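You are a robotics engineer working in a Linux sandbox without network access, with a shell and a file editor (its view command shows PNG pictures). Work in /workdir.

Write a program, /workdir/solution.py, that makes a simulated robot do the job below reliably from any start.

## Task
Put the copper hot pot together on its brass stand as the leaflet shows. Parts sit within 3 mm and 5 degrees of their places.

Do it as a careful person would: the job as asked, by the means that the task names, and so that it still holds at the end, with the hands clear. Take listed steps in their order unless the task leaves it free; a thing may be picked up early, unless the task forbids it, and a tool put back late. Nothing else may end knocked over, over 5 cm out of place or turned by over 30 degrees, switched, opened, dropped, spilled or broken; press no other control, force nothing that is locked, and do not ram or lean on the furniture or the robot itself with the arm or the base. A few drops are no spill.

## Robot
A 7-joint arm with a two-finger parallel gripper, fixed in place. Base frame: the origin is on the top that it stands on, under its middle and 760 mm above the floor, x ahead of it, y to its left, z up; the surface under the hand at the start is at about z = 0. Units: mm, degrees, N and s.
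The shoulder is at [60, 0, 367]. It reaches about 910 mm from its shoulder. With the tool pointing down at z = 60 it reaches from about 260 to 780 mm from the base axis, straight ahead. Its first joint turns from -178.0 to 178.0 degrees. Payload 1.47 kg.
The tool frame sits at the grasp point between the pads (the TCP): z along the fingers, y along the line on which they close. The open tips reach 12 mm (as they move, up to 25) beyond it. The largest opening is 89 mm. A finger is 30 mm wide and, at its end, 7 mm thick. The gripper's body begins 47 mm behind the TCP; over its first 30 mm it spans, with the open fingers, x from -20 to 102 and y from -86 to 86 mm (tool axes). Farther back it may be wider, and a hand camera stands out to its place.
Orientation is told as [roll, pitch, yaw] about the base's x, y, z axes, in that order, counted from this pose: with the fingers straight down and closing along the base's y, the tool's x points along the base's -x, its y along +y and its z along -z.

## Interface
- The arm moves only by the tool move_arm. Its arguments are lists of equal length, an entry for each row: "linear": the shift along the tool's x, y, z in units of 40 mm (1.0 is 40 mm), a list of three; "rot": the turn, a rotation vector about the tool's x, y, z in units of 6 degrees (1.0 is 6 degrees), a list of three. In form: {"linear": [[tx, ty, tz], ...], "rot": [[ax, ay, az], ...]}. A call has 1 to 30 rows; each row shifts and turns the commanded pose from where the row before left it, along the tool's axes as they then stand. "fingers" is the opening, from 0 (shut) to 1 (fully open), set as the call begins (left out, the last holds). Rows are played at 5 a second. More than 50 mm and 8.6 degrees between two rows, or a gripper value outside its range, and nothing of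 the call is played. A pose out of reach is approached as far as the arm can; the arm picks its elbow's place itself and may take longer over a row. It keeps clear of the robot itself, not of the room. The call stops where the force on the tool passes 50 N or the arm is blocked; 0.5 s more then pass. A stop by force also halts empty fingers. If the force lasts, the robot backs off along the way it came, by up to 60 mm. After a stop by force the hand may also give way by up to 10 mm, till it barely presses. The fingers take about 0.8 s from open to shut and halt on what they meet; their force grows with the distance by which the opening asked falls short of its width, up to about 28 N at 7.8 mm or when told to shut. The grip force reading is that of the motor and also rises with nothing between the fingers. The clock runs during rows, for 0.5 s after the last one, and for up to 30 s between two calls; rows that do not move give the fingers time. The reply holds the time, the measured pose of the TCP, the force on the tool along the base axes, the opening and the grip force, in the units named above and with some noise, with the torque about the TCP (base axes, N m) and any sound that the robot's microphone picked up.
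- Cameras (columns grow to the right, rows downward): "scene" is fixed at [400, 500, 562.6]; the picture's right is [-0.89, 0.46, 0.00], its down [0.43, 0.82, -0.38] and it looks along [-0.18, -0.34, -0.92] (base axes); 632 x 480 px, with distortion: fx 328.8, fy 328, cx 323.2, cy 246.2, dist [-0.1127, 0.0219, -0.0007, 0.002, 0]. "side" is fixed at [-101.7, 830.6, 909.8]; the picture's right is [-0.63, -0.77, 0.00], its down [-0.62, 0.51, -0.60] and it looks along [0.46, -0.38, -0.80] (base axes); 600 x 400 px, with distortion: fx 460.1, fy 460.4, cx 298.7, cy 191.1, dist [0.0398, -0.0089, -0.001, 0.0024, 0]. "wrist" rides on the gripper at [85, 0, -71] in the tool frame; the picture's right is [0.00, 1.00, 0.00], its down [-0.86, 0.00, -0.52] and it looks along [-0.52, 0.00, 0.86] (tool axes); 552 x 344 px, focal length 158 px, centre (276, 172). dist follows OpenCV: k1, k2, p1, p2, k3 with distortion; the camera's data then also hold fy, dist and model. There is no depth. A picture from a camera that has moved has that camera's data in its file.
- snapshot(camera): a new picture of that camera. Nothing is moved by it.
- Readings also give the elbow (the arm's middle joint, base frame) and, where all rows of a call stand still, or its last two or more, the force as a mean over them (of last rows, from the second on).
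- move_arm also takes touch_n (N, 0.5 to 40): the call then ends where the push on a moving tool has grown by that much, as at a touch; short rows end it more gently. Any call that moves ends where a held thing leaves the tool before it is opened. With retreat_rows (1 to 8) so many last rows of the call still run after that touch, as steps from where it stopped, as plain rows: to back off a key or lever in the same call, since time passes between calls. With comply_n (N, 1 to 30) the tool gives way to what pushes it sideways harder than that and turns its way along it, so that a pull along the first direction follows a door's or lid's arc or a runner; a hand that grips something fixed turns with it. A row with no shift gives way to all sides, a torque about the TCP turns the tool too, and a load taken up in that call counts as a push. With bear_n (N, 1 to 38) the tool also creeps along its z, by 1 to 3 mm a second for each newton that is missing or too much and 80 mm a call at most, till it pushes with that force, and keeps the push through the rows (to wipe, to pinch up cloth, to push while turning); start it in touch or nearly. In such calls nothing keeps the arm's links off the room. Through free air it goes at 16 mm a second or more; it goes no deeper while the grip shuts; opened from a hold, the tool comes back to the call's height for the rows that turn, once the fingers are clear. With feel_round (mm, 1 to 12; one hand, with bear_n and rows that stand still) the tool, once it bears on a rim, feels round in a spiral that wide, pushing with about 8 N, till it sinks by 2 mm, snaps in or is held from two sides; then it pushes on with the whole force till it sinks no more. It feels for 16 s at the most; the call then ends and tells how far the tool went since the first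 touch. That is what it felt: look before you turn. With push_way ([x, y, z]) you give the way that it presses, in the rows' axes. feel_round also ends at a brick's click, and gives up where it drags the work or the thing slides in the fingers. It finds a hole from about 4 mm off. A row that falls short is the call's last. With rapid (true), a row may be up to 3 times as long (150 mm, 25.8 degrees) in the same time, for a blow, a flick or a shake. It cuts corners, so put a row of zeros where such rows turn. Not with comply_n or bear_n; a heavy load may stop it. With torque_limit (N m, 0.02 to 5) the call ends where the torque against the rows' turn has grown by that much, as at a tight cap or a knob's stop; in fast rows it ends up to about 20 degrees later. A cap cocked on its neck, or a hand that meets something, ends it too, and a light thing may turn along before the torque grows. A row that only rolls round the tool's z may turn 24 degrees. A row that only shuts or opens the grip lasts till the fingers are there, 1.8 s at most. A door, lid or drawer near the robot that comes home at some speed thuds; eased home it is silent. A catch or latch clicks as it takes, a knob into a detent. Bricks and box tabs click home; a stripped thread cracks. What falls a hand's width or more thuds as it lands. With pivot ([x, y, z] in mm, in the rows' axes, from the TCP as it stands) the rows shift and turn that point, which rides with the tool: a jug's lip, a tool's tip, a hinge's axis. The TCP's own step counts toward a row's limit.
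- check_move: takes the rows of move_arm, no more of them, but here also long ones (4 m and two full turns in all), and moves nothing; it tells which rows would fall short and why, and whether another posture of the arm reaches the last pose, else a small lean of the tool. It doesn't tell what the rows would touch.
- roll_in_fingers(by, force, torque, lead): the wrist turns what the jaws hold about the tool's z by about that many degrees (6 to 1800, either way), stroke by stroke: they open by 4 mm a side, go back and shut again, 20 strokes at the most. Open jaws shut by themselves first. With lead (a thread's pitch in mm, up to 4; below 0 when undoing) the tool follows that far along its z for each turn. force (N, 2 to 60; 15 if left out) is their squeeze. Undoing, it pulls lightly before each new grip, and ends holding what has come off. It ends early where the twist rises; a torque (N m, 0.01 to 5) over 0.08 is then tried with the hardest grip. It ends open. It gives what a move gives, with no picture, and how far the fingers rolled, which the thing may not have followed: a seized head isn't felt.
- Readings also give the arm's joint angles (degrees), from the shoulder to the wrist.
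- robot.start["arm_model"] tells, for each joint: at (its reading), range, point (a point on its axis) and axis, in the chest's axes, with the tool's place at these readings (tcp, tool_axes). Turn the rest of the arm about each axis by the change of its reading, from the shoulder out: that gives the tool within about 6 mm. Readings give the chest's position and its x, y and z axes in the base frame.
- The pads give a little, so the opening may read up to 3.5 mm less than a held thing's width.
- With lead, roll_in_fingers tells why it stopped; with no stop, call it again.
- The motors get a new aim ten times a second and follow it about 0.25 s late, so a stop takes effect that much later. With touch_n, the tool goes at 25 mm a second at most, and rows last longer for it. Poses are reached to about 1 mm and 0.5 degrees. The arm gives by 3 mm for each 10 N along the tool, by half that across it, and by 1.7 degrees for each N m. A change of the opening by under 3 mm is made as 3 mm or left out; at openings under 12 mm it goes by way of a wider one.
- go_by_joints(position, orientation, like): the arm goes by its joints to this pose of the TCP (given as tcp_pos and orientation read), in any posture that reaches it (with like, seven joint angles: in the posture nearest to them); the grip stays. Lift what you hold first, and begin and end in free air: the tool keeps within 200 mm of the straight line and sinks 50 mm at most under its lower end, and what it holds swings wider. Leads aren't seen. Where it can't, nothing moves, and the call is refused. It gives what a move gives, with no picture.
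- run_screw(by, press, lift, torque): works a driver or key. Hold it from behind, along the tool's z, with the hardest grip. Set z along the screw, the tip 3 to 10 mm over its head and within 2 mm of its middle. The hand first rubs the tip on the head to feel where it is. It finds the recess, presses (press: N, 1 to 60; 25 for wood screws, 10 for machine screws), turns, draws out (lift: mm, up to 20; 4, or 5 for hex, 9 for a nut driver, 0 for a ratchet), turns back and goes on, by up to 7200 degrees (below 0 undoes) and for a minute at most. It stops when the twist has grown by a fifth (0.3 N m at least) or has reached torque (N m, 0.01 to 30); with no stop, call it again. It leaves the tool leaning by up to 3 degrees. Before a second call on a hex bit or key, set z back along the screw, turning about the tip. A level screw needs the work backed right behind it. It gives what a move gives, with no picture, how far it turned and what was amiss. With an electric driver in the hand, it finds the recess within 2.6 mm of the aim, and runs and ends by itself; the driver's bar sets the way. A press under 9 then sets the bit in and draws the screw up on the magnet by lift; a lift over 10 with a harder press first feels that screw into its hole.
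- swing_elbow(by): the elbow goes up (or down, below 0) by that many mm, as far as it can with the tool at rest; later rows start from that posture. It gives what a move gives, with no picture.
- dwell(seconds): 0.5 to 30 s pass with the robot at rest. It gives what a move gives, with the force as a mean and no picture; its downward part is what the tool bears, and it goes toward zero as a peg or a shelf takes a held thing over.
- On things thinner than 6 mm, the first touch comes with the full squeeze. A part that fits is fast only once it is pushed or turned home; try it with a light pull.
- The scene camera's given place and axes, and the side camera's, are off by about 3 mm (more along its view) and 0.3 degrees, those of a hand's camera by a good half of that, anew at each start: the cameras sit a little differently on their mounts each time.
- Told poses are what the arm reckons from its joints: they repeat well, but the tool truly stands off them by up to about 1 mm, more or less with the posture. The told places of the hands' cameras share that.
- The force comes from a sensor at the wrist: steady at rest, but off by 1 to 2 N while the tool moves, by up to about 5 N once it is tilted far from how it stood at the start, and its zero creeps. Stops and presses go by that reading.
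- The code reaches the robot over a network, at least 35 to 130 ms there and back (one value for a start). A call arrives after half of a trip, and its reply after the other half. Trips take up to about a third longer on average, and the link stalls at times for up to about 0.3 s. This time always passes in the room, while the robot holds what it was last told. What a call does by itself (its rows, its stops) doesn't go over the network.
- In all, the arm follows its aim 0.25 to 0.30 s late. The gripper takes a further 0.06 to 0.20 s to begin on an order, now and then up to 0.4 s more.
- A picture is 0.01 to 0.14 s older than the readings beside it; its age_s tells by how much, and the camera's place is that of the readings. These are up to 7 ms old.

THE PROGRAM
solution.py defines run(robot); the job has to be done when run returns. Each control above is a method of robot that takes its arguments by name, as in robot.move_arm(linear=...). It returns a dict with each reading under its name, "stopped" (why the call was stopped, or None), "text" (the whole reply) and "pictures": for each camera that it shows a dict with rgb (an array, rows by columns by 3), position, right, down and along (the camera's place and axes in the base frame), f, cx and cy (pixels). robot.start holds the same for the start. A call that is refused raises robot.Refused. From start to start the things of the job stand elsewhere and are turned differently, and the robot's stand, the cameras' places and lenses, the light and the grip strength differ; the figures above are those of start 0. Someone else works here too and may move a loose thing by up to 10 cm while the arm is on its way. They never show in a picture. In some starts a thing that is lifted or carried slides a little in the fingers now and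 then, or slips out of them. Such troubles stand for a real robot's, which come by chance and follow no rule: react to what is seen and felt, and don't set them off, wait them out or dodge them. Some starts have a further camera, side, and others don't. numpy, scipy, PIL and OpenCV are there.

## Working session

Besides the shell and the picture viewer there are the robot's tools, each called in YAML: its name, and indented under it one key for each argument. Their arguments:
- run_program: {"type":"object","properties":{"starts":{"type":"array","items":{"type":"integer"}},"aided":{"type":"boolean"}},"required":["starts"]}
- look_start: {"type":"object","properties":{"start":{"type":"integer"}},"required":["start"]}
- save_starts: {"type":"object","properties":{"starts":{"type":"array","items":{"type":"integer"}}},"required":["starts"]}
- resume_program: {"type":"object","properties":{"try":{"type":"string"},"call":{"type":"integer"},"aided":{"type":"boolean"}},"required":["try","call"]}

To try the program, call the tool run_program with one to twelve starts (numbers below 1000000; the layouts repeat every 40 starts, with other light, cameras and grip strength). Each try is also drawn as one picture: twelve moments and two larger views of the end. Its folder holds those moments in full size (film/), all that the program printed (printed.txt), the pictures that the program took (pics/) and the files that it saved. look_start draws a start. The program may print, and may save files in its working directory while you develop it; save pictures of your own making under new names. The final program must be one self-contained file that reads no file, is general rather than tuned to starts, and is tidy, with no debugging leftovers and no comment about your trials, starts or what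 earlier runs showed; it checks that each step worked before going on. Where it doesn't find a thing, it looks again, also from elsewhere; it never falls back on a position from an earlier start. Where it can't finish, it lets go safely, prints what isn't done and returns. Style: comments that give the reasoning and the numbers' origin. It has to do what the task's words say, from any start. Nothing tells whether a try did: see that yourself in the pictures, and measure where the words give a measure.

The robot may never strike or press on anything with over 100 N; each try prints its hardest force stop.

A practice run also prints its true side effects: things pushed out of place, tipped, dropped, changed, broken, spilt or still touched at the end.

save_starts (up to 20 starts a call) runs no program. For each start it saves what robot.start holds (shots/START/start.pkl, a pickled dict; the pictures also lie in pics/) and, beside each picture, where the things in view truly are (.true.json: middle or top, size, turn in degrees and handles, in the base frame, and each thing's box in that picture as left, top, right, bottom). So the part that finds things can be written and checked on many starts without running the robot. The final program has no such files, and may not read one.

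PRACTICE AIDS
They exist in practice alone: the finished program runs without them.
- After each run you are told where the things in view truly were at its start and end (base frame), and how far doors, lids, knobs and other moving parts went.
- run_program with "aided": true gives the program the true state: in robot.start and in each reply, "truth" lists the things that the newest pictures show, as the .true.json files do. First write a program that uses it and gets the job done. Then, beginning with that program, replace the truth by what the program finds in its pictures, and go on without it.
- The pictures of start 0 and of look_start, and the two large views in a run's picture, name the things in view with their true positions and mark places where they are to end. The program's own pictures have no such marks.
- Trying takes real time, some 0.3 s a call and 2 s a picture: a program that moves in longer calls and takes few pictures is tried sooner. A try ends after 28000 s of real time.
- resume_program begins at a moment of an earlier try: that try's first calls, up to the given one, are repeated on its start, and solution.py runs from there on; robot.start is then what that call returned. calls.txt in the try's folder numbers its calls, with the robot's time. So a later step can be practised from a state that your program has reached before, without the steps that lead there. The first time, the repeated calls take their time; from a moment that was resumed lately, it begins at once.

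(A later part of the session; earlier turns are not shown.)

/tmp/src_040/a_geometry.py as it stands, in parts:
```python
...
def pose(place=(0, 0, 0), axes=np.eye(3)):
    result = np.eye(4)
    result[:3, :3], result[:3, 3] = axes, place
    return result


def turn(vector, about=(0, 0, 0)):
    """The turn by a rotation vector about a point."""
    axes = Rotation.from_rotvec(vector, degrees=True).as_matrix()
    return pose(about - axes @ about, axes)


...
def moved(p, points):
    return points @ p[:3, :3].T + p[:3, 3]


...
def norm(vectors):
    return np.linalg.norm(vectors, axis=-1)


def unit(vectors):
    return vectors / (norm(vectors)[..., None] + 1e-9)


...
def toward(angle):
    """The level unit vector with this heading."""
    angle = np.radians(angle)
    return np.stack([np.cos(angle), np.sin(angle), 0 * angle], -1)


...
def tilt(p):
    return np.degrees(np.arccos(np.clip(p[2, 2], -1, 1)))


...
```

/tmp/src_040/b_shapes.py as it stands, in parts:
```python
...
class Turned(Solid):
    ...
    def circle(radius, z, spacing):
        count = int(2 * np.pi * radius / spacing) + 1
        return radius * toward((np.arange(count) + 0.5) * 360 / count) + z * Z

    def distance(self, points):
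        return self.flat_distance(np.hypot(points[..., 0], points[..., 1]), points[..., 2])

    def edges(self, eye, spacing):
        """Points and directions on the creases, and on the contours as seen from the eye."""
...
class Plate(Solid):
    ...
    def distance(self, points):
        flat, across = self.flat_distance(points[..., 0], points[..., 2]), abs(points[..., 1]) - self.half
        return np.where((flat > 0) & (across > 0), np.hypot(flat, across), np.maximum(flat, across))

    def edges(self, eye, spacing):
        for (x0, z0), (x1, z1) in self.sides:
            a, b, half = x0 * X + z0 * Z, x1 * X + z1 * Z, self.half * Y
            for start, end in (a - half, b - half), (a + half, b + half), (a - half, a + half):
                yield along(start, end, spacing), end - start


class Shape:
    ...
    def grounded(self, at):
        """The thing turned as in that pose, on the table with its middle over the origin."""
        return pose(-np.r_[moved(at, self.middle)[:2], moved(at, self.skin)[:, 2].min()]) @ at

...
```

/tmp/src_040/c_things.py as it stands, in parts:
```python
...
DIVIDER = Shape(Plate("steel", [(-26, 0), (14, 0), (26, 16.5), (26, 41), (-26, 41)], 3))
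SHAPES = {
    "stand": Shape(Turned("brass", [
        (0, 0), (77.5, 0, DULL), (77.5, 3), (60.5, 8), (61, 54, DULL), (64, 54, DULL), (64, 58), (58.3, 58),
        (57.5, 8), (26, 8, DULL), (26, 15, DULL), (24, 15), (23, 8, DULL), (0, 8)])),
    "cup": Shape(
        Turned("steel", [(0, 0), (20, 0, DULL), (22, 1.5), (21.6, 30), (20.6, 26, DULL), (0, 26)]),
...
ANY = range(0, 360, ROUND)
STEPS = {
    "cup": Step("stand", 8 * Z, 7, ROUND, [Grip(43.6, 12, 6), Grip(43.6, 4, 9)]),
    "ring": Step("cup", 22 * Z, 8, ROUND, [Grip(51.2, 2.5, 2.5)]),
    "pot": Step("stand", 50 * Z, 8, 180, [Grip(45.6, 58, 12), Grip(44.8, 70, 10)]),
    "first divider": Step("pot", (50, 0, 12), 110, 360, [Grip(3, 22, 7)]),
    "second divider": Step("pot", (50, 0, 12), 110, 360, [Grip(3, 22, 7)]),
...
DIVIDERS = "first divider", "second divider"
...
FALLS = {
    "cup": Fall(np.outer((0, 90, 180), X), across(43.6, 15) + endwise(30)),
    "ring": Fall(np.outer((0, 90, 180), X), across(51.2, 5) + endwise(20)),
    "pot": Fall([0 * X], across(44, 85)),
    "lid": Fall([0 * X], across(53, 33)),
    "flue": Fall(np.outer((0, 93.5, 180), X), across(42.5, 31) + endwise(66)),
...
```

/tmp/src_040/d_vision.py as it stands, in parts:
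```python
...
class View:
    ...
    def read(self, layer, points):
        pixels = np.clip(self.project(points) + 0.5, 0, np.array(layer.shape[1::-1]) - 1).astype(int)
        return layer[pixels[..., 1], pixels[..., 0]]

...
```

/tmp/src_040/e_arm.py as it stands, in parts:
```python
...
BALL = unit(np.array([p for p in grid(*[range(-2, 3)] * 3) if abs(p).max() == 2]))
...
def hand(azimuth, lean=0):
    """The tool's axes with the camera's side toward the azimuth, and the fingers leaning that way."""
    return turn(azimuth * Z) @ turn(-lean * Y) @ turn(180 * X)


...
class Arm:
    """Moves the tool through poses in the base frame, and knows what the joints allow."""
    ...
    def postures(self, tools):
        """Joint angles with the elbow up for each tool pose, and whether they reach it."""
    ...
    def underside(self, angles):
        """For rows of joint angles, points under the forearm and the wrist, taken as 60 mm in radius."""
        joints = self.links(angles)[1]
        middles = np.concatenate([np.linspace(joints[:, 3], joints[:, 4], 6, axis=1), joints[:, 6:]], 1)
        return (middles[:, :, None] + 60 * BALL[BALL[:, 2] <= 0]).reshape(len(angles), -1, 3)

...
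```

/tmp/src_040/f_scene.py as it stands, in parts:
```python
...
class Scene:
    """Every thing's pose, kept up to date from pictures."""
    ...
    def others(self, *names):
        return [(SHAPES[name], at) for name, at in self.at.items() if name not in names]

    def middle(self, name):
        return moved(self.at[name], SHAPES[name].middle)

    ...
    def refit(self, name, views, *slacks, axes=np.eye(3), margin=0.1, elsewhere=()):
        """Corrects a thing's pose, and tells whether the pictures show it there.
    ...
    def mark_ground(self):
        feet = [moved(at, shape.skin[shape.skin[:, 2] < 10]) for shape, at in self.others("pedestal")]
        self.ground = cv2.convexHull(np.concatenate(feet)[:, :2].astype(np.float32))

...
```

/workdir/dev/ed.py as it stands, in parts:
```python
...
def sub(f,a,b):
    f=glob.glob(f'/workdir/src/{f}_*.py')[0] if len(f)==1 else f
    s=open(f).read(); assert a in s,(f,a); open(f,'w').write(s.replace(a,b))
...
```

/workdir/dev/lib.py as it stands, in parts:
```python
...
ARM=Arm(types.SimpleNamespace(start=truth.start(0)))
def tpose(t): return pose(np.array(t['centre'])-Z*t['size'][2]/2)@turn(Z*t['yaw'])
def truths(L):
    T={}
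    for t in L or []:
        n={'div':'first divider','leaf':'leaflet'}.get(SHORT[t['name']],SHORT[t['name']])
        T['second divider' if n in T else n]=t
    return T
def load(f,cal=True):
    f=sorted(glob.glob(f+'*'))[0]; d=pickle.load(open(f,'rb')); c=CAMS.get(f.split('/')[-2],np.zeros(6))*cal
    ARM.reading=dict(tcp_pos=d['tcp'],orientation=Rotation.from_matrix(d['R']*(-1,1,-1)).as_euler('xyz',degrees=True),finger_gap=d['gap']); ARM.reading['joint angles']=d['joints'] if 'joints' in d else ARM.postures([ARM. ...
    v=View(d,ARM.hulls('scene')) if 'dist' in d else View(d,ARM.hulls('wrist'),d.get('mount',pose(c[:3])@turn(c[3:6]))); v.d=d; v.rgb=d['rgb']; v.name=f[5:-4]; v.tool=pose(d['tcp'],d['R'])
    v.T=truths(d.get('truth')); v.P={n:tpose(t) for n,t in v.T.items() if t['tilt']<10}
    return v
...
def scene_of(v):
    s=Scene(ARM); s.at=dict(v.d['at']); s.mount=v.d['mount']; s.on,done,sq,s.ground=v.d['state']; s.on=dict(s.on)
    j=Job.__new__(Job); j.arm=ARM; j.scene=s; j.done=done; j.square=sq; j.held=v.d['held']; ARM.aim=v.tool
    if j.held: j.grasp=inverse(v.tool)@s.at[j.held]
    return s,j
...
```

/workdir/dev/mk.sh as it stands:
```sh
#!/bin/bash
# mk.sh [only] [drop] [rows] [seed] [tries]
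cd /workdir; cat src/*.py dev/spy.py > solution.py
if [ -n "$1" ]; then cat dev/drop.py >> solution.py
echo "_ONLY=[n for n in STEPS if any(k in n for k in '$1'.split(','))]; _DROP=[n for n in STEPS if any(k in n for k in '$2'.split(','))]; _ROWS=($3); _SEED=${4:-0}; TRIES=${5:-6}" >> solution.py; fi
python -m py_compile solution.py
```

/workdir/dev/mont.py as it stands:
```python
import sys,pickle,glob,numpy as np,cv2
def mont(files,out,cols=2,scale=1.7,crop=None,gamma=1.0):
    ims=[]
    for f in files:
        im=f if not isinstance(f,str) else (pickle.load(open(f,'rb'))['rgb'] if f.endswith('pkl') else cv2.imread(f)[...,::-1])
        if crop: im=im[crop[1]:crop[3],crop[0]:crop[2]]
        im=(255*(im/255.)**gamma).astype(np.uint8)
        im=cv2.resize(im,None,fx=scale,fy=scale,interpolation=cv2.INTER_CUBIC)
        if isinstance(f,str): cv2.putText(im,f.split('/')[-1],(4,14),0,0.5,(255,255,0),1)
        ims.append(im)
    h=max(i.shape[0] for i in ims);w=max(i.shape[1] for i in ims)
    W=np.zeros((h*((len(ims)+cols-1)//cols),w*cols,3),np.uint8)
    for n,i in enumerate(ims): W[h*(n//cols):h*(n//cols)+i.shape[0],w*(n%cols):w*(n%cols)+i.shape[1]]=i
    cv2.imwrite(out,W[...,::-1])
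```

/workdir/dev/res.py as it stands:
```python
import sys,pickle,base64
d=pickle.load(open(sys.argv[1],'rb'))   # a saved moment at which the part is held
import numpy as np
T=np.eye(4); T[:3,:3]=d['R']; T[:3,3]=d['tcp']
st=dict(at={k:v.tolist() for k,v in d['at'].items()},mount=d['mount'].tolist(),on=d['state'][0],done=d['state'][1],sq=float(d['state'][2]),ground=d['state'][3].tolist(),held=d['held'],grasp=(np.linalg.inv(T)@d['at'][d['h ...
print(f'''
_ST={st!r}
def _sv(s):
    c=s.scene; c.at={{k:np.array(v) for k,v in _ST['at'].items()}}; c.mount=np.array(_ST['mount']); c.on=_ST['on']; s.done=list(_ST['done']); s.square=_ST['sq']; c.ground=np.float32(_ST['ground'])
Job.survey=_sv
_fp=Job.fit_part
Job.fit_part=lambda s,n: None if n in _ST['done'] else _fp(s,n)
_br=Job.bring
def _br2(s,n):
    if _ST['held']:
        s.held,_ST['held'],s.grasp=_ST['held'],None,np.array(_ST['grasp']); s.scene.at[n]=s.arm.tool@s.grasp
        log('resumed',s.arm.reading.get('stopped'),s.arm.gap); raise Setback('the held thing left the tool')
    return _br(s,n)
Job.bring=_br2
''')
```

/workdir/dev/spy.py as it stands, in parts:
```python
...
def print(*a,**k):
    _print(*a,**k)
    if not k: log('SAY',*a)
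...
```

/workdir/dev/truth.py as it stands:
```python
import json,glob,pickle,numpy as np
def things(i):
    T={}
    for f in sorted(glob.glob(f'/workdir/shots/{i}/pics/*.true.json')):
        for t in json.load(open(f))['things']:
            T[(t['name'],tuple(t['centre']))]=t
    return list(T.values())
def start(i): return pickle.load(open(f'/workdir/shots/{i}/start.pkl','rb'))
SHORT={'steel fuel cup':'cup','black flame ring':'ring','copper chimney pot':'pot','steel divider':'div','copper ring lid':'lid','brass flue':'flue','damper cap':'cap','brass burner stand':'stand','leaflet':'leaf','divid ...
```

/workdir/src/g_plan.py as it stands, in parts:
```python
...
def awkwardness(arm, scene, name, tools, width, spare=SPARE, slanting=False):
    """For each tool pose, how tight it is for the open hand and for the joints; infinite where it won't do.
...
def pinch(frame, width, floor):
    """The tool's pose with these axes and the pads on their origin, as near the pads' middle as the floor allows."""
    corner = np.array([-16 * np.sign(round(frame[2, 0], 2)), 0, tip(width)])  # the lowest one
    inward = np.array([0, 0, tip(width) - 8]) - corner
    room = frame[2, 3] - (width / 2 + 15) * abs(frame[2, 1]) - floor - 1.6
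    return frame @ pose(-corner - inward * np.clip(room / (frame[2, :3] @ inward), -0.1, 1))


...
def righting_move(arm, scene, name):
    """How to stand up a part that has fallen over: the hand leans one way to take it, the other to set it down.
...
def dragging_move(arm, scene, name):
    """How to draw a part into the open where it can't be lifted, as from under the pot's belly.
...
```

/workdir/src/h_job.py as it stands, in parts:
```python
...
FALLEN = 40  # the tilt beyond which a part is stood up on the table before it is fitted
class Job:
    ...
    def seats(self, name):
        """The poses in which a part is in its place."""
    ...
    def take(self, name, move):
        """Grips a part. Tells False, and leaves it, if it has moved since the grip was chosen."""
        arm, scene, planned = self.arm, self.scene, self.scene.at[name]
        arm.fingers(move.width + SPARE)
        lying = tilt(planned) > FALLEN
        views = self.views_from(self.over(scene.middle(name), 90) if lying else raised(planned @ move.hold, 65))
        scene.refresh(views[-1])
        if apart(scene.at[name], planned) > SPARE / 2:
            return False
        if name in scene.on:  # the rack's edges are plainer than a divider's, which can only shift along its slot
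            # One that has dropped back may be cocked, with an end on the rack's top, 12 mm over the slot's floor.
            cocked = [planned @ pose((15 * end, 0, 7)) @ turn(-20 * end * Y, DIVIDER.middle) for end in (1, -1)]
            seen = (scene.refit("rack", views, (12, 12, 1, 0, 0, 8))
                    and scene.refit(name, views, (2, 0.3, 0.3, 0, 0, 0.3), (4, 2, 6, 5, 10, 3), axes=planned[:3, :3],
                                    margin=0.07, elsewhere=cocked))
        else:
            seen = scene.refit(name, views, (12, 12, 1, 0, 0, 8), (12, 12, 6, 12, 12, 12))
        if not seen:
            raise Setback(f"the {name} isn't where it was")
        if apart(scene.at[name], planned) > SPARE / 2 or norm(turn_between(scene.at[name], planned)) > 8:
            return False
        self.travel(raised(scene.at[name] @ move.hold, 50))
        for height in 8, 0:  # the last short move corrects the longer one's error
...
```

View /tmp/c12.png

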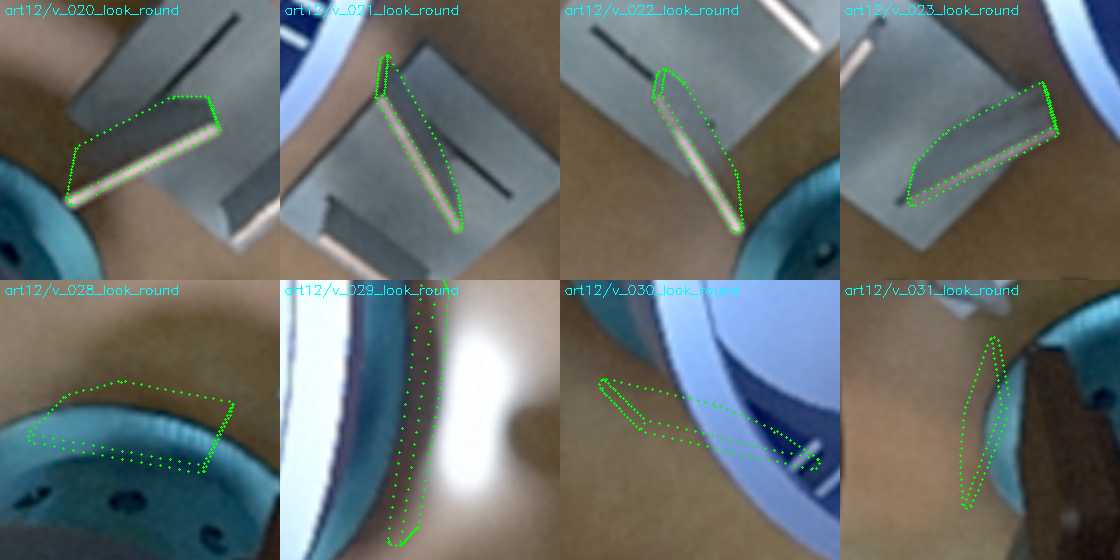

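```bash
cd /workdir && cat dev/ed.py && python - <<'E'
exec(open('dev/ed.py').read())
def rep(f,a,b):
    s=open(f).read(); assert s.count(a)==1,(f,a); open(f,'w').write(s.replace(a,b))
rep('src/e_arm.py','taken as 60 mm in radius."""','taken as an ample 72 mm in radius."""')
rep('src/e_arm.py','+ 60 * BALL[','+ 72 * BALL[')
rep('src/h_job.py','''            # One that has dropped back may be cocked, with an end on the rack's top, 12 mm over the slot's floor.
            cocked = [planned @ pose((15 * end, 0, 7)) @ turn(-20 * end * Y, DIVIDER.middle) for end in (1, -1)]
''','''            # One that has dropped back may be cocked, with an end on the rack's top, 12 mm over the
            # slot's floor, or may stand on another of its edges.
            cocked = [planned @ pose((15 * end, 0, 7)) @ turn(-20 * end * Y, DIVIDER.middle) for end in (1, -1)]
            cocked += [planned @ DIVIDER.grounded(turn(rest)) for rest in FALLS[name].rests if rest[1]]
''')
E
cat > /tmp/c12b.py <<'E'
exec(open('/workdir/dev/lib.py').read())
from multiprocessing import Pool
def one(fs):
    vs=[load(f) for f in fs]; s,j=scene_of(vs[-1])
    name='first divider' if 'first divider' not in j.done else 'second divider'
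    planned=s.at[name]
    if s.on.get(name)!='rack' or norm((vs[0].tool-planned)[:2,3])>40: return
    cocked = [planned @ pose((15 * end, 0, 7)) @ turn(-20 * end * Y, DIVIDER.middle) for end in (1, -1)]
    cocked += [planned @ DIVIDER.grounded(turn(rest)) for rest in FALLS[name].rests if rest[1]]
    Q=[]; q0=quality
    def q(*a): Q.append(round(float(q0(*a)),2)); return Q[-1]
    globals()['quality']=q
    seen = (s.refit("rack", vs, (12, 12, 1, 0, 0, 8)) and s.refit(name, vs, (2, 0.3, 0.3, 0, 0, 0.3), (4, 2, 6, 5, 10, 3), axes=planned[:3, :3], margin=0.07, elsewhere=cocked))
    globals()['quality']=q0
    r=''
    if tilt(s.at[name])>FALLEN: r=righting_move(ARM,s,name).cost
    return fs[0][5:-4],seen,Q[-8:],s.middle(name).round(),round(tilt(s.at[name])),r
L=[]
for d in sorted(glob.glob('runs/043_*')+glob.glob('runs/032_*')):
    fs=sorted(glob.glob(d+'/v_*take.pkl'))[:40]; k=lambda f:int(f.split('v_')[-1][:3])
    L+=[(a,b) for i,(a,b) in enumerate(zip(fs,fs[1:])) if k(b)==k(a)+1 and (i==0 or k(fs[i-1])!=k(a)-1)]
with Pool(6) as p:
    for r in p.map(one,L):
        if r: print(*r)
E
time python /tmp/c12b.py
```

```text
import glob
def sub(f,a,b):
    f=glob.glob(f'/workdir/src/{f}_*.py')[0] if len(f)==1 else f
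    s=open(f).read(); assert a in s,(f,a); open(f,'w').write(s.replace(a,b))
def block(f,a,b,new):
    f=glob.glob(f'/workdir/src/{f}_*.py')[0] if len(f)==1 else f
    s=open(f).read(); i=s.index(a); j=s.index(b,i+1) if b else len(s); open(f,'w').write(s[:i]+new+s[j:])
032_start215/v_030_take True [0.57, 0.55, 0.29, 0.38, 0.21, 0.32, 0.29, 0.45] [150. 575.  27.] 0 
032_start215/v_037_take True [0.56, 0.58, 0.35, 0.33, 0.17, 0.29, 0.3, 0.46] [155. 622.  26.] 0 
032_start216/v_030_take True [0.68, 0.68, 0.45, 0.56, 0.24, 0.34, 0.28, 0.55] [ 567. -253.   26.] 0 
032_start216/v_037_take True [0.66, 0.67, 0.49, 0.54, 0.3, 0.4, 0.38, 0.51] [ 528. -225.   27.] 0 
032_start220/v_030_take True [0.6, 0.59, 0.32, 0.43, 0.27, 0.34, 0.3, 0.48] [626. 269.  27.] 0 
032_start220/v_037_take True [0.66, 0.66, 0.35, 0.43, 0.21, 0.35, 0.4, 0.52] [671. 286.  27.] 0 
032_start221/v_030_take True [0.61, 0.61, 0.49, 0.61, 0.19, 0.38, 0.32, 0.45] [520. 222.  26.] 0 
032_start221/v_037_take True [0.61, 0.62, 0.45, 0.53, 0.24, 0.38, 0.35, 0.46] [555. 253.  27.] 0 
032_start222/v_039_take True [0.68, 0.68, 0.46, 0.54, 0.22, 0.41, 0.37, 0.49] [241. 666.  27.] 0 
032_start222/v_046_take True [0.6, 0.6, 0.46, 0.58, 0.21, 0.42, 0.36, 0.48] [238. 617.  27.] 0 
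032_start223/v_031_take True [0.58, 0.59, 0.4, 0.37, 0.21, 0.29, 0.32, 0.46] [517. 253.  27.] 0 
032_start223/v_038_take True [0.55, 0.53, 0.33, 0.45, 0.22, 0.36, 0.36, 0.44] [477. 228.  27.] 0 
032_start235/v_030_take True [0.71, 0.71, 0.28, 0.54, 0.27, 0.36, 0.41, 0.56] [528. 252.  26.] 0 
032_start235/v_037_take True [0.67, 0.7, 0.48, 0.48, 0.32, 0.34, 0.36, 0.5] [483. 232.  27.] 0 
032_start236/v_038_take True [0.68, 0.7, 0.56, 0.64, 0.26, 0.42, 0.4, 0.53] [612. 337.  27.] 0 
032_start236/v_045_take True [0.66, 0.69, 0.57, 0.65, 0.27, 0.41, 0.41, 0.52] [586. 296.  27.] 0 
032_start237/v_042_take True [0.66, 0.66, 0.41, 0.57, 0.23, 0.46, 0.42, 0.53] [598. 290.  26.] 0 
032_start237/v_049_take True [0.58, 0.58, 0.49, 0.56, 0.24, 0.35, 0.33, 0.42] [549. 279.  27.] 0 
032_start238/v_030_take True [0.62, 0.59, 0.33, 0.42, 0.24, 0.41, 0.38, 0.47] [232. 634.  27.] 0 
032_start238/v_069_take True [0.65, 0.66, 0.38, 0.38, 0.19, 0.4, 0.33, 0.51] [243. 680.  27.] 0 
032_start239/v_053_take True [0.63, 0.62, 0.47, 0.53, 0.25, 0.44, 0.36, 0.49] [ 410. -123.   27.] 0 
032_start239/v_060_take True [0.62, 0.62, 0.42, 0.48, 0.27, 0.39, 0.33, 0.47] [ 459. -129.   27.] 0 
032_start44/v_041_take True [0.66, 0.63, 0.42, 0.55, 0.23, 0.43, 0.4, 0.45] [223. 633.  27.] 0 
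032_start44/v_048_take True [0.64, 0.65, 0.53, 0.61, 0.22, 0.45, 0.37, 0.46] [215. 680.  27.] 0 
043_start1/v_016_take True [0.6, 0.59, 0.47, 0.53, 0.28, 0.33, 0.39, 0.49] [517. 234.  28.] 0 
043_start1/v_051_take True [0.63, 0.63, 0.42, 0.48, 0.2, 0.33, 0.36, 0.53] [563. 249.  27.] 0 
043_start12/v_016_take True [0.62, 0.62, 0.38, 0.4, 0.25, 0.38, 0.38, 0.52] [537. 249.  27.] 0 
043_start12/v_026_take True [0.11, 0.14, 0.21, 0.22, 0.6, 0.04, 0.16, 0.22] [538. 246.  30.] 55 25.32645835674792
043_start12/v_034_take True [0.11, 0.16, 0.19, 0.22, 0.57, 0.05, 0.15, 0.2] [538. 246.  30.] 55 25.311363746679667
043_start12/v_042_take True [0.1, 0.22, 0.19, 0.24, 0.58, 0.05, 0.15, 0.26] [537. 246.  30.] 55 25.236403388652406
043_start12/v_050_take True [0.11, 0.14, 0.19, 0.24, 0.56, 0.02, 0.16, 0.27] [537. 246.  30.] 55 22.22630641658227
043_start12/v_058_take True [0.13, 0.15, 0.19, 0.32, 0.65, 0.04, 0.14, 0.26] [536. 246.  30.] 54 25.377113100360425
043_start12/v_066_take True [0.09, 0.12, 0.19, 0.23, 0.59, 0.04, 0.14, 0.29] [537. 247.  30.] 55 25.302521818628826
043_start12/v_074_take True [0.14, 0.21, 0.19, 0.32, 0.6, 0.07, 0.16, 0.29] [536. 246.  30.] 55 25.352604944735752
043_start12/v_082_take True [0.08, 0.17, 0.18, 0.23, 0.58, 0.03, 0.13, 0.24] [535. 246.  30.] 54 25.32085149464453
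043_start12/v_090_take True [0.15, 0.18, 0.18, 0.31, 0.63, 0.05, 0.13, 0.25] [536. 245.  31.] 54 20.096268140018267
043_start12/v_098_take True [0.08, 0.1, 0.16, 0.22, 0.58, 0.01, 0.12, 0.24] [536. 247.  30.] 54 25.429127546965418
043_start12/v_106_take True [0.14, 0.2, 0.18, 0.3, 0.63, 0.03, 0.14, 0.27] [536. 246.  30.] 54 25.361016080181834
043_start21/v_026_take True [0.69, 0.68, 0.55, 0.66, 0.26, 0.46, 0.39, 0.54] [522. 221.  27.] 0 
043_start21/v_081_take True [0.67, 0.68, 0.45, 0.58, 0.27, 0.48, 0.37, 0.5] [557. 253.  27.] 0 
043_start27/v_016_take True [0.7, 0.7, 0.54, 0.67, 0.27, 0.42, 0.43, 0.54] [521. 203.  27.] 0 
043_start27/v_066_take True [0.61, 0.63, 0.53, 0.3, 0.29, 0.45, 0.45, 0.44] [488. 167.  28.] 0 
043_start34/v_016_take True [0.67, 0.67, 0.52, 0.58, 0.26, 0.41, 0.35, 0.52] [531. 222.  27.] 0 
043_start34/v_051_take True [0.7, 0.72, 0.54, 0.57, 0.26, 0.42, 0.4, 0.53] [569. 253.  26.] 0 
043_start5/v_016_take True [0.62, 0.62, 0.53, 0.62, 0.27, 0.44, 0.37, 0.47] [491. 198.  27.] 0 
real	1m34.076s
user	2m58.375s
sys	0m3.963s
```

```bash
cd /workdir && cat > /tmp/d5.py <<'E'
exec(open('/workdir/dev/lib.py').read())
ims=[]
for f,n in (('runs/043_start5/v_048','first divider'),('runs/043_start5/v_066','first divider'),('runs/043_start12/v_120','second divider')):
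    v=load(f); s,j=scene_of(v); c=s.middle(n)
    im=np.full((440,440,3),255,np.uint8)
    for m,at in s.at.items():
        p=moved(at,SHAPES[m].skin); p=p[np.argsort(-p[:,2])]
        for q in p:
            cv2.circle(im,(int(220+(q[0]-c[0])*1.3),int(220-(q[1]-c[1])*1.3)),1,(0,0,255) if m==n else (0,0,0) if q[2]<12 else (200,200,200),-1)
    ims.append(im)
    shape, at, middle = SHAPES[n], s.at[n], c
    shifts = toward(np.arange(0, 360, 10))[:, None] * np.arange(0, 91, 6)[:, None]
    points = moved(at, shape.skin[shape.sample]) + 2 * Z + shifts[:, :, None]
    rooms = np.min([other.distance(there, points, 50).min(2) for other, there in s.others(n)], 0)
    free = np.minimum.accumulate(rooms, 1) > min(rooms[0, 0], 0) - 1
    print(rooms[0,0],free.sum(1))
cv2.imwrite('/tmp/d5.png',np.hstack(ims))
E
python /tmp/d5.py
```

```text
2.9154759474226504 [ 7  6  6  6  6 16  7  4  3  3  3  2  2  2  2  2  2  2  3  3  4  7  8  7  6  6  6  6  6  7 10 16 16 16 12  9]
10.302308786441928 [ 3  3  3  2  2  2  2  3  4  4  4  3  3  3  3  3  3  4  4  5  7  7  6  5  5  5  5  5  5  6  9 16 16  9  5  4]
-1.0157987663695807 [ 3  2  2  2  2  2  2  2  2  2  2  3  4 11 11  3  2  2  1  1  1  1  1  1  1  1  1  1  2  2  3 16 16 16 16 16]
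```

View /tmp/d5.png

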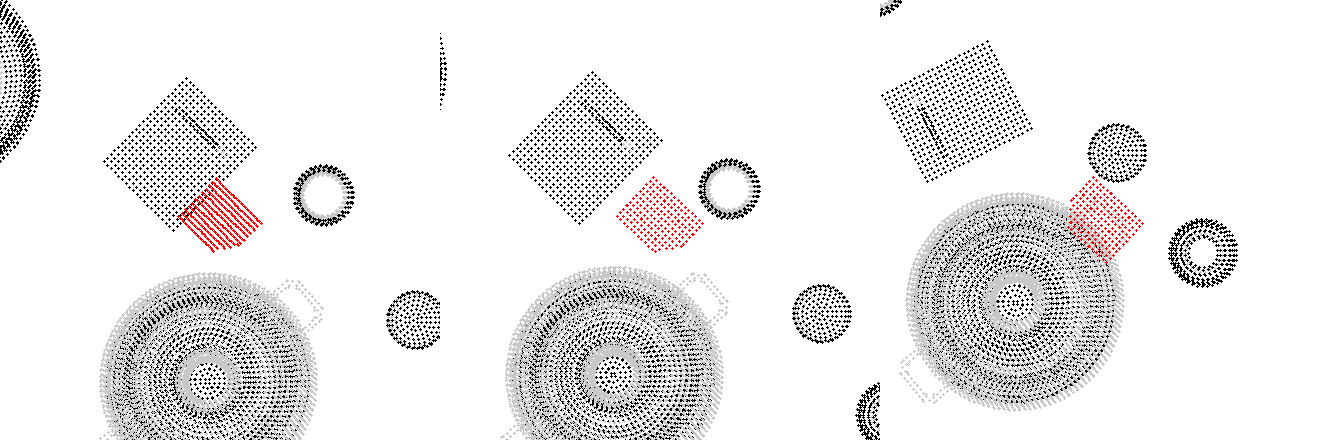

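```bash
cd /workdir && nproc && cat > /tmp/mc.py <<'E'
exec(open('/workdir/dev/lib.py').read())
from multiprocessing import Pool
def setup(i,upto):
    arm=Arm(types.SimpleNamespace(start=truth.start(i)))
    T=truths(truth.things(i)); s=Scene(arm); s.at.update({n:tpose(t) for n,t in T.items()})
    if len(s.at)<12:
        for f in sorted(glob.glob(f'runs/*_start{i}/v_*take.pkl')+glob.glob(f'runs/*_start{i+200}/v_*take.pkl')):
            d=pickle.load(open(f,'rb'))
            for n,at in d.get('at',{}).items():
                if n in SHAPES: s.at.setdefault(n,at)
            if len(s.at)>=12: break
    j=Job.__new__(Job); j.arm=arm; j.scene=s; j.done=[]; j.square=130; s.mark_ground()
    for n in STEPS:
        if n==upto: break
        s.at[n]=j.seats(n)[0]; j.done.append(n); s.on[n]=STEPS[n].base
    return arm,s,j
def drop(s,n,rest,rng):
    sh=SHAPES[n]; a,b=s.middle(n),s.middle('stand')
    while True:
        p=(a+(b-a)*rng.uniform(0,0.8)+rng.normal(0,45,3))*(1,1,0)
        at=pose(p)@sh.grounded(turn(rng.uniform(0,360)*Z)@turn(rest*rng.choice([1,-1])*X))
        if min(o.distance(t,moved(at,sh.skin)).min() for o,t in s.others(n))>0 and norm((p-b)[:2])>75: return at
def sim(arm,s,j,n,room):
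    out=''
    for _ in range(9):
        m=righting_move(arm,s,n)
        if m.hold is not None: return out+'R'
        m=dragging_move(arm,s,n)
        if m.hold is not None: out+='d'; s.at[n]=m.goal; continue
        loose=[o for o in STEPS if o not in j.done and o!=n and o not in DIVIDERS and o in s.at and norm(s.middle(o)-s.middle(n))-SHAPES[o].radius<120]
        if room and loose: s.at.pop(min(loose,key=lambda o:norm(s.middle(o)-s.middle(n))-SHAPES[o].radius)); out+='M'; continue
        return out+'x'
    return out+'x'
def one(a):
    i,n,rest,k=a; arm,s,j=setup(i,n); s.at[n]=drop(s,n,rest,np.random.default_rng([i,k]))
    return sim(arm,s,j,n,True)
if __name__=='__main__':
  with Pool(6) as p:
    for n,rest in ('first divider',90),('flue',93.5),('cap',124):
        r=p.map(one,[(i,n,rest,0) for i in range(40)],1); print(n,sum('x' in a for a in r),*[f'{i}:{a}' for i,a in enumerate(r)],flush=True)
E
time python /tmp/mc.py
```

```text
2
Still running in the background as job /tmp/bash_jobs.1000/0ef9d754e7e3 (pid 12134).
```

```bash
cat /tmp/bash_jobs.1000/0ef9d754e7e3/stdout; for i in $(seq 55); do [ -f /tmp/bash_jobs.1000/0ef9d754e7e3/rc ] && break; sleep 10; done; echo ---; cat /tmp/bash_jobs.1000/0ef9d754e7e3/stdout /tmp/bash_jobs.1000/0ef9d754e7e3/stderr
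```

```text
2
first divider 2 0:dR 1:dR 2:dddR 3:R 4:dR 5:MR 6:R 7:R 8:R 9:R 10:dR 11:dR 12:R 13:R 14:R 15:R 16:dR 17:R 18:dR 19:R 20:x 21:R 22:dR 23:dR 24:R 25:dR 26:R 27:R 28:R 29:dR 30:R 31:R 32:R 33:R 34:dR 35:R 36:dR 37:dR 38:x 39:R
flue 0 0:R 1:dR 2:R 3:R 4:R 5:R 6:R 7:R 8:dR 9:R 10:R 11:R 12:R 13:R 14:R 15:R 16:R 17:R 18:R 19:R 20:R 21:R 22:R 23:R 24:R 25:R 26:R 27:R 28:R 29:R 30:R 31:R 32:R 33:R 34:R 35:R 36:R 37:R 38:R 39:dR
---
2
first divider 2 0:dR 1:dR 2:dddR 3:R 4:dR 5:MR 6:R 7:R 8:R 9:R 10:dR 11:dR 12:R 13:R 14:R 15:R 16:dR 17:R 18:dR 19:R 20:x 21:R 22:dR 23:dR 24:R 25:dR 26:R 27:R 28:R 29:dR 30:R 31:R 32:R 33:R 34:dR 35:R 36:dR 37:dR 38:x 39:R
flue 0 0:R 1:dR 2:R 3:R 4:R 5:R 6:R 7:R 8:dR 9:R 10:R 11:R 12:R 13:R 14:R 15:R 16:R 17:R 18:R 19:R 20:R 21:R 22:R 23:R 24:R 25:R 26:R 27:R 28:R 29:R 30:R 31:R 32:R 33:R 34:R 35:R 36:R 37:R 38:R 39:dR
cap 1 0:dR 1:R 2:R 3:x 4:R 5:dR 6:R 7:R 8:R 9:dR 10:dR 11:R 12:R 13:R 14:R 15:dR 16:R 17:dR 18:R 19:dR 20:R 21:R 22:R 23:R 24:R 25:R 26:R 27:dR 28:R 29:dR 30:R 31:dR 32:R 33:R 34:R 35:R 36:R 37:dR 38:R 39:R

real	20m8.457s
user	38m32.467s
sys	0m47.433s
```

```bash
cd /workdir && cat > /tmp/mc2.py <<'E'
src=open('/tmp/mc.py').read().split("if __name__")[0]; exec(src)
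ims=[]
for i,n,rest in (20,'first divider',90),(38,'first divider',90),(3,'cap',124):
    arm,s,j=setup(i,n); s.at[n]=drop(s,n,rest,np.random.default_rng([i,0])); c=s.middle(n)
    im=np.full((440,440,3),255,np.uint8)
    for m,at in s.at.items():
        p=moved(at,SHAPES[m].skin); p=p[np.argsort(-p[:,2])]
        for q in p:
            cv2.circle(im,(int(220+(q[0]-c[0])*1.3),int(220-(q[1]-c[1])*1.3)),1,(0,0,255) if m==n else (0,0,0) if q[2]<12 else (200,200,200),-1)
    ims.append(im)
    shape, at, middle = SHAPES[n], s.at[n], c
    shifts = toward(np.arange(0, 360, 10))[:, None] * np.arange(0, 91, 6)[:, None]
    points = moved(at, shape.skin[shape.sample]) + 2 * Z + shifts[:, :, None]
    rooms = np.min([other.distance(there, points, 50).min(2) for other, there in s.others(n)], 0)
    free = np.minimum.accumulate(rooms, 1) > min(rooms[0, 0], 0) - 1
    top=shape.top(at); touch = top[(norm((top - middle)[:, :2]) - 0.3 * top[:, 2]).argmin()]
    tools=np.array([pinch(pose(touch) @ hand(angle, lean), 0, touch[2] - 1.6) for angle in ANY for lean in range(-30, 61, 15)])
    print(i,c.round(),norm((c-s.middle('stand'))[:2]).round(),free.sum(1),len(tools),arm.postures(tools)[1].sum(),np.isfinite(awkwardness(arm,s,n,tools,0,0,True)).sum(),np.isfinite(awkwardness(arm,s,n,tools,0,0)).sum())
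cv2.imwrite('/tmp/d6.png',np.hstack(ims))
E
python /tmp/mc2.py; grep -n "^ANY\|^ROUND" src/*.py
```

```text
20 [697. 183.   2.] 120.0 [16 16 16 16 16 16 12 10  9  8  8  7  8  8  8 10  9  6  5  4  4  4  4  4  4  4  5  6 16 16 16 16 16 16 16 16] 168 107 0 0
38 [320. 623.   2.] 122.0 [16 16 16 16 16 16 16 16 16 16 14  9  7  6  5  5  5  5  5  5  6  7  8  8  6  5  4  4  4  4  4  4  5  6 10 16] 168 102 2 2
3 [615.  84.  14.] 95.0 [16 16 16 16 16 16 16 16 16 16 16 16 16 16 16 16  5  4  4  4  4  4  4  4  4  5  7 16 16 16 16 16 16 16 16 16] 168 138 0 0
src/c_things.py:55:ROUND = 15  # a round part is tried at every 15 degrees
src/c_things.py:56:ANY = range(0, 360, ROUND)
```

View /tmp/d6.png

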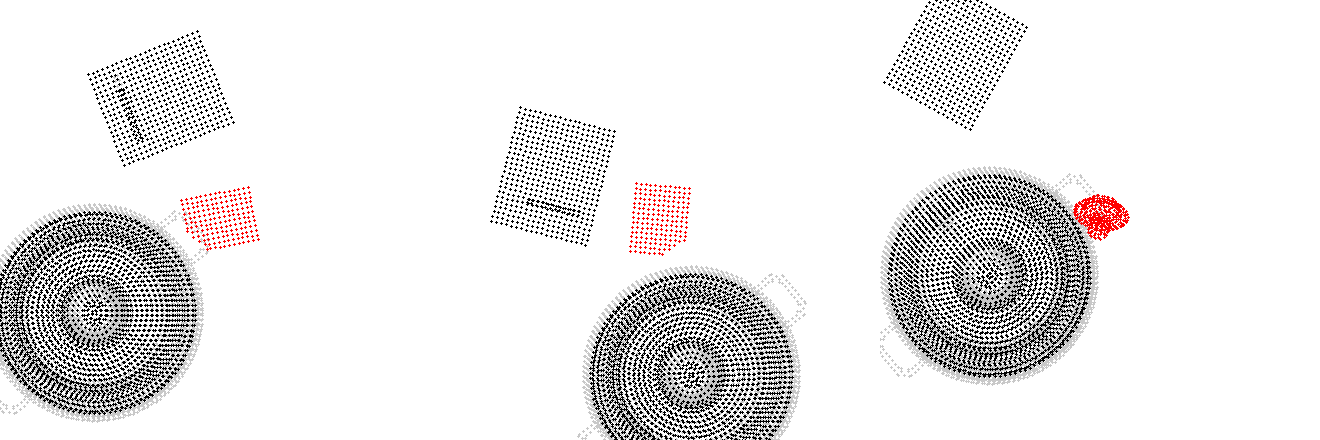

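```bash
cd /workdir && cp -r src /tmp/src_043b && python - <<'E'
exec(open('dev/ed.py').read())
sub('g','''    touch = top[(norm((top - middle)[:, :2]) - 0.3 * top[:, 2]).argmin()]
''','''    aim = middle + 12 * (name in DIVIDERS) * unit(middle - scene.middle("stand"))  # halfway to a sheet's outer edge
    touch = top[(norm((top - aim)[:, :2]) - 0.3 * top[:, 2]).argmin()]
''')
E
cat > /tmp/mc3.py <<'E'
src=open('/tmp/mc.py').read().split("if __name__")[0]; exec(src)
def two(a):
    v=load(a[0]); s,j=scene_of(v); return sim(ARM,s,j,a[1],False)
with Pool(2) as p:
    print(p.map(two,[('runs/043_start5/v_048','first divider'),('runs/043_start5/v_066','first divider')]),flush=True)
    I=20,38,5,2,0,1
    print(I,p.map(one,[(i,'first divider',90,0) for i in I],1))
E
time python /tmp/mc3.py
```

```text
['dddddddddx', 'dddddddddx']
(20, 38, 5, 2, 0, 1) ['x', 'dddR', 'MR', 'dddR', 'dR', 'dR']
real	6m36.389s
user	12m35.181s
sys	0m15.837s
```

```bash
cd /workdir && bash dev/mk.sh && python dev/res.py runs/043_start12/v_019*.pkl >> solution.py && cat >> solution.py <<'E'
_fp3=Job.fit_part
Job.fit_part=lambda s,n:_fp3(s,n) if n in DIVIDERS else None
TRIES=8
E
python -m py_compile solution.py
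```

```text
(no output)
```

resume_program:
  try: "043_start12"
  call: 80
  aided: true

```text
start 12: the program ran to its end; ended at 544 s after 157 calls; force stops 0; side effects: none; picture: runs/044_start12/film.png
truly, at the start (base frame, mm): steel fuel cup middle [680.0, 228.0, 15.0], turned 61.0 degrees; black flame ring middle [746.0, 152.0, 10.0], turned 58.0 degrees; copper chimney pot middle [749.0, -109.0, 56.0], turned 93.0 degrees; steel divider middle [579.0, 272.0, 27.0], turned -62.0 degrees; steel divider middle [537.0, 249.0, 27.0], turned 118.0 degrees; copper ring lid middle [331.0, 290.0, 19.0], turned 126.0 degrees; brass flue middle [494.0, 358.0, 33.0], turned 23.0 degrees; damper cap middle [411.0, 461.0, 15.0], turned 104.0 degrees; divider rack middle [558.0, 260.0, 9.0], turned 118.0 degrees
truly, at the end (base frame, mm): steel fuel cup middle [680.0, 228.0, 15.0], turned 61.0 degrees; black flame ring middle [746.0, 152.0, 10.0], turned 58.0 degrees; copper chimney pot middle [600.0, 113.0, 106.0], turned 130.0 degrees; steel divider middle [568.0, 152.0, 83.0], turned 130.0 degrees; steel divider middle [632.0, 75.0, 83.0], turned -50.0 degrees; copper ring lid middle [331.0, 290.0, 19.0], turned 126.0 degrees; brass flue middle [494.0, 358.0, 33.0], turned 23.0 degrees; damper cap middle [411.0, 461.0, 15.0], turned 104.0 degrees; brass burner stand middle [601.0, 112.0, 29.0], turned 130.0 degrees; divider rack middle [496.0, 208.0, 9.0], turned 120.0 degrees; leaflet middle [406.0, -222.0, 133.0], turned 146.0 degrees
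Setback with the first divider: the held thing left the tool.
The rack has moved by 80 mm.
The hot pot is put together.
```

```bash
cd /workdir && grep -v "search" runs/044_start12/log.txt | cut -c1-220; python - <<'E'
import pickle,glob,numpy as np
last=None
for f in sorted(glob.glob('runs/044_start12/v_*.pkl')):
    d=pickle.load(open(f,'rb'))
    for t in d['truth'] or []:
        if 'rack' in t['name']:
            c=np.round(t['centre']).tolist()
            if c!=last:
                if last: print('  before',prev)
                print(f[17:],d['call'],c,d['tcp'].round(),d['held'])
            last=c; prev=(f[17:],d['call'],d['tcp'].round(),d['held'])
E
```

```text
[-01 t159 c0] resumed None 18.7
[-01 t159 c0] SAY Setback with the first divider: the held thing left the tool.
[003 t206 c20] move first divider 3.3 3 ('lean 0', [-91.0, -91.0], '[536.7 249.1   7.1] yaw 118.1 tilt 0.0')
[003 t220 c26] FIND first divider [536.7 249.1   7.1] yaw 118.1 tilt 0.0 true-bel [-3.8  0.6 -2.5] tilt 54 yaw 118 cpu 1
[005 t227 c30] refit pot True [0.8] [-0. -0. -0.] [0.  0.  0.1]
[005 t227 c30] move first divider 9.4 3 ('lean 0', [-91.0, 58.0], '[632.1  74.4  62.2] yaw -50.3 tilt 0.0')
[007 t238 c35] refit rack True [0.79] [-0.3 -0.   0.3] [ 0.   0.  -0.4]
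[007 t238 c35] refit first divider True [0.1, 0.14, 0.21, 0.23, 0.59, 0.06, 0.18, 0.26] [  9.9 -17.7  10.9] [-48.6 -25.5   0.4]
[007 t238 c35] take first divider False q 0.26 gap 18.7 [-0.4, 0.2, -0.6]
[007 t238 c35] right first divider 25.3 (np.float64(2.0), np.float64(52.0), [[-5.0, 29.0, -86.0], [-8.0, -82.0, -5.0]], '[454.9 184.8   0. ] yaw 30.0 tilt 0.0')
[009 t257 c41] refit rack True [0.84] [ 0.   0.  -0.1] [0.  0.  0.1]
[009 t257 c41] refit first divider True [0.33, 0.57, 0.18, 0.37, 0.45, 0.39, 0.51, 0.33] [ 1.3 -4.5 -3.5] [-10.2  -4.9   0.4]
[009 t257 c41] take first divider False q 0.33 gap 18.7 [-0.3, 0.3, -0.5]
[009 t257 c41] right first divider inf False
[009 t257 c41] drag first divider 8.3 (np.float64(0.0), array([-68.9, -57.9,   0. ]))
[014 t316 c59] SAY The rack has moved by 80 mm.
[014 t316 c59] move first divider 3.8 3 ('lean 0', [-94.0, -94.0], '[475.5 197.1   7.3] yaw 119.3 tilt 0.0')
[014 t327 c65] FIND first divider [475.5 197.1   7.3] yaw 119.3 tilt 0.0 true-bel [-3.8 -1.6 -2.2] tilt 54 yaw 111 cpu 1
[014 t327 c65] move first divider 9.6 3 ('lean 0', [-94.0, 58.0], '[632.1  74.4  62.2] yaw -50.3 tilt 0.0')
[016 t343 c72] refit rack True [0.78] [-0.3  0.1  0.1] [ 0.   0.  -0.7]
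[016 t343 c72] refit first divider True [0.11, 0.16, 0.18, 0.29, 0.6, 0.04, 0.15, 0.23] [ 10.3 -17.9  11. ] [-48.  -27.    0.2]
[016 t343 c72] take first divider False q 0.23 gap 18.7 [0.2, 0.3, -0.1]
[016 t343 c72] right first divider 26.3 (np.float64(3.0), np.float64(52.0), [[-8.0, 19.0, -86.0], [16.0, -71.0, 7.0]], '[544.9 -40.2   0. ] yaw -15.0 tilt 0.0')
[018 t362 c78] refit rack True [0.79] [ 0.1  0.3 -0.1] [0.  0.  0.2]
[018 t362 c78] refit first divider True [0.48, 0.36, 0.36, 0.52, 0.42, 0.43, 0.39, 0.61] [ 0.1 -0.2 -0.3] [-0.1  0.1  0.1]
[019 t377 c85] take first divider True q 0.61 gap 2.9 [0.2, -0.1, 0.2]
[019 t377 c85]   grasp [-16.1  -0.3  28.8] true-bel [-0.   0.5 -0.3] tilt 54 yaw 119
[019 t389 c91] lower first divider 1.3 [-0.6, -0.2, 0.2] True gap 3.2 off [ 1.4 -0.5]
[023 t420 c107] FIND first divider [544.7 -39.5  -0.4] yaw -14.5 tilt 0.0 true-bel [ 0.6  0.1 -0.9] tilt 0 yaw -15 cpu 1
[023 t420 c107] move first divider 8.5 3 ('lean 0', [10.0, 58.0], '[632.1  74.4  62.2] yaw -50.3 tilt 0.0')
[025 t432 c112] refit first divider True [0.65, 0.66] [-0.2  0.2  0.3] [0. 0. 0.]
[027 t441 c118] take first divider True q 0.61 gap 2.9 [0.1, 0.1, 0.1]
[027 t441 c118]   grasp [ 0.1 -0.3 47.2] true-bel [ 0.4 -0.  -0.6] tilt 0 yaw -14
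[028 t444 c120] HOVER first divider true-bel [-0.5  0.5 -0.3] tilt 0 yaw -50
[028 t463 c124] lower first divider -0.3 [0.5, 0.3, 0.5] True gap 2.9 off [0.2 0.3]
[030 t476 c130] refit pot True [0.84] [-0.5  0.  -0.2] [ 0.   0.  -0.1]
[030 t476 c130] refit first divider True [0.51] [ 0.3 -0.9  0. ] [0.  0.  0.6]
[030 t476 c130] CHECK first divider True [ 0.3 -0.9  0. ] [0.  0.  0.6] true-bel [-0.4 -1.  -0.5] tilt 0 yaw -50 -49.8
[030 t476 c130] move second divider 29.8 3 ('lean 0', [-93.0, 67.0], '[567.9 151.5  62. ] yaw 129.6 tilt 0.0')
[032 t490 c135] refit rack True [0.82] [-0.6 -0.2 -0.2] [0.  0.  0.7]
[032 t490 c135] refit second divider True [0.63, 0.63, 0.47, 0.4, 0.26, 0.35, 0.35, 0.49] [ 0.2 -0.  -0.6] [0. 0. 0.]
[034 t500 c142] take second divider True q 0.71 gap 2.9 [0.3, 0.1, 0.3]
[034 t500 c142]   grasp [ 0.5 -0.1 47. ] true-bel [-0.9 -0.1 -0. ] tilt 0 yaw -60
[035 t508 c145] HOVER second divider true-bel [-0.9 -0.  -0.2] tilt 0 yaw 130
[035 t527 c149] lower second divider 0.0 [0.3, -0.3, 0.7] True gap 2.9 off [0.7 0.2]
[037 t539 c155] refit pot True [0.81] [ 0.3 -0.   0.1] [0. 0. 0.]
[037 t539 c155] refit second divider True [0.48] [-0.2 -0.2  0. ] [0.  0.  0.3]
[037 t539 c155] CHECK second divider True [-0.2 -0.2  0. ] [0.  0.  0.3] true-bel [ 0.5 -0.7 -0.4] tilt 0 yaw 130 129.9
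[037 t539 c155] SAY The hot pot is put together.
[037 t544 c157] cpu 45.123182155
v_000_look_round.pkl 13 [558.0, 260.0, 9.0] [454. 184. 111.] None
  before ('v_009_take.pkl', 41, array([538., 247., 124.]), None)
v_010_look_round.pkl 51 [497.0, 209.0, 9.0] [470. 186. 126.] None
  before ('v_018_take.pkl', 78, array([478., 194., 117.]), None)
v_019_take.pkl 85 [496.0, 209.0, 9.0] [476. 194.  46.] first divider
  before ('v_034_take.pkl', 142, array([517., 220.,  54.]), 'second divider')
v_035_insert.pkl 145 [496.0, 208.0, 9.0] [567. 152. 237.] second divider
```

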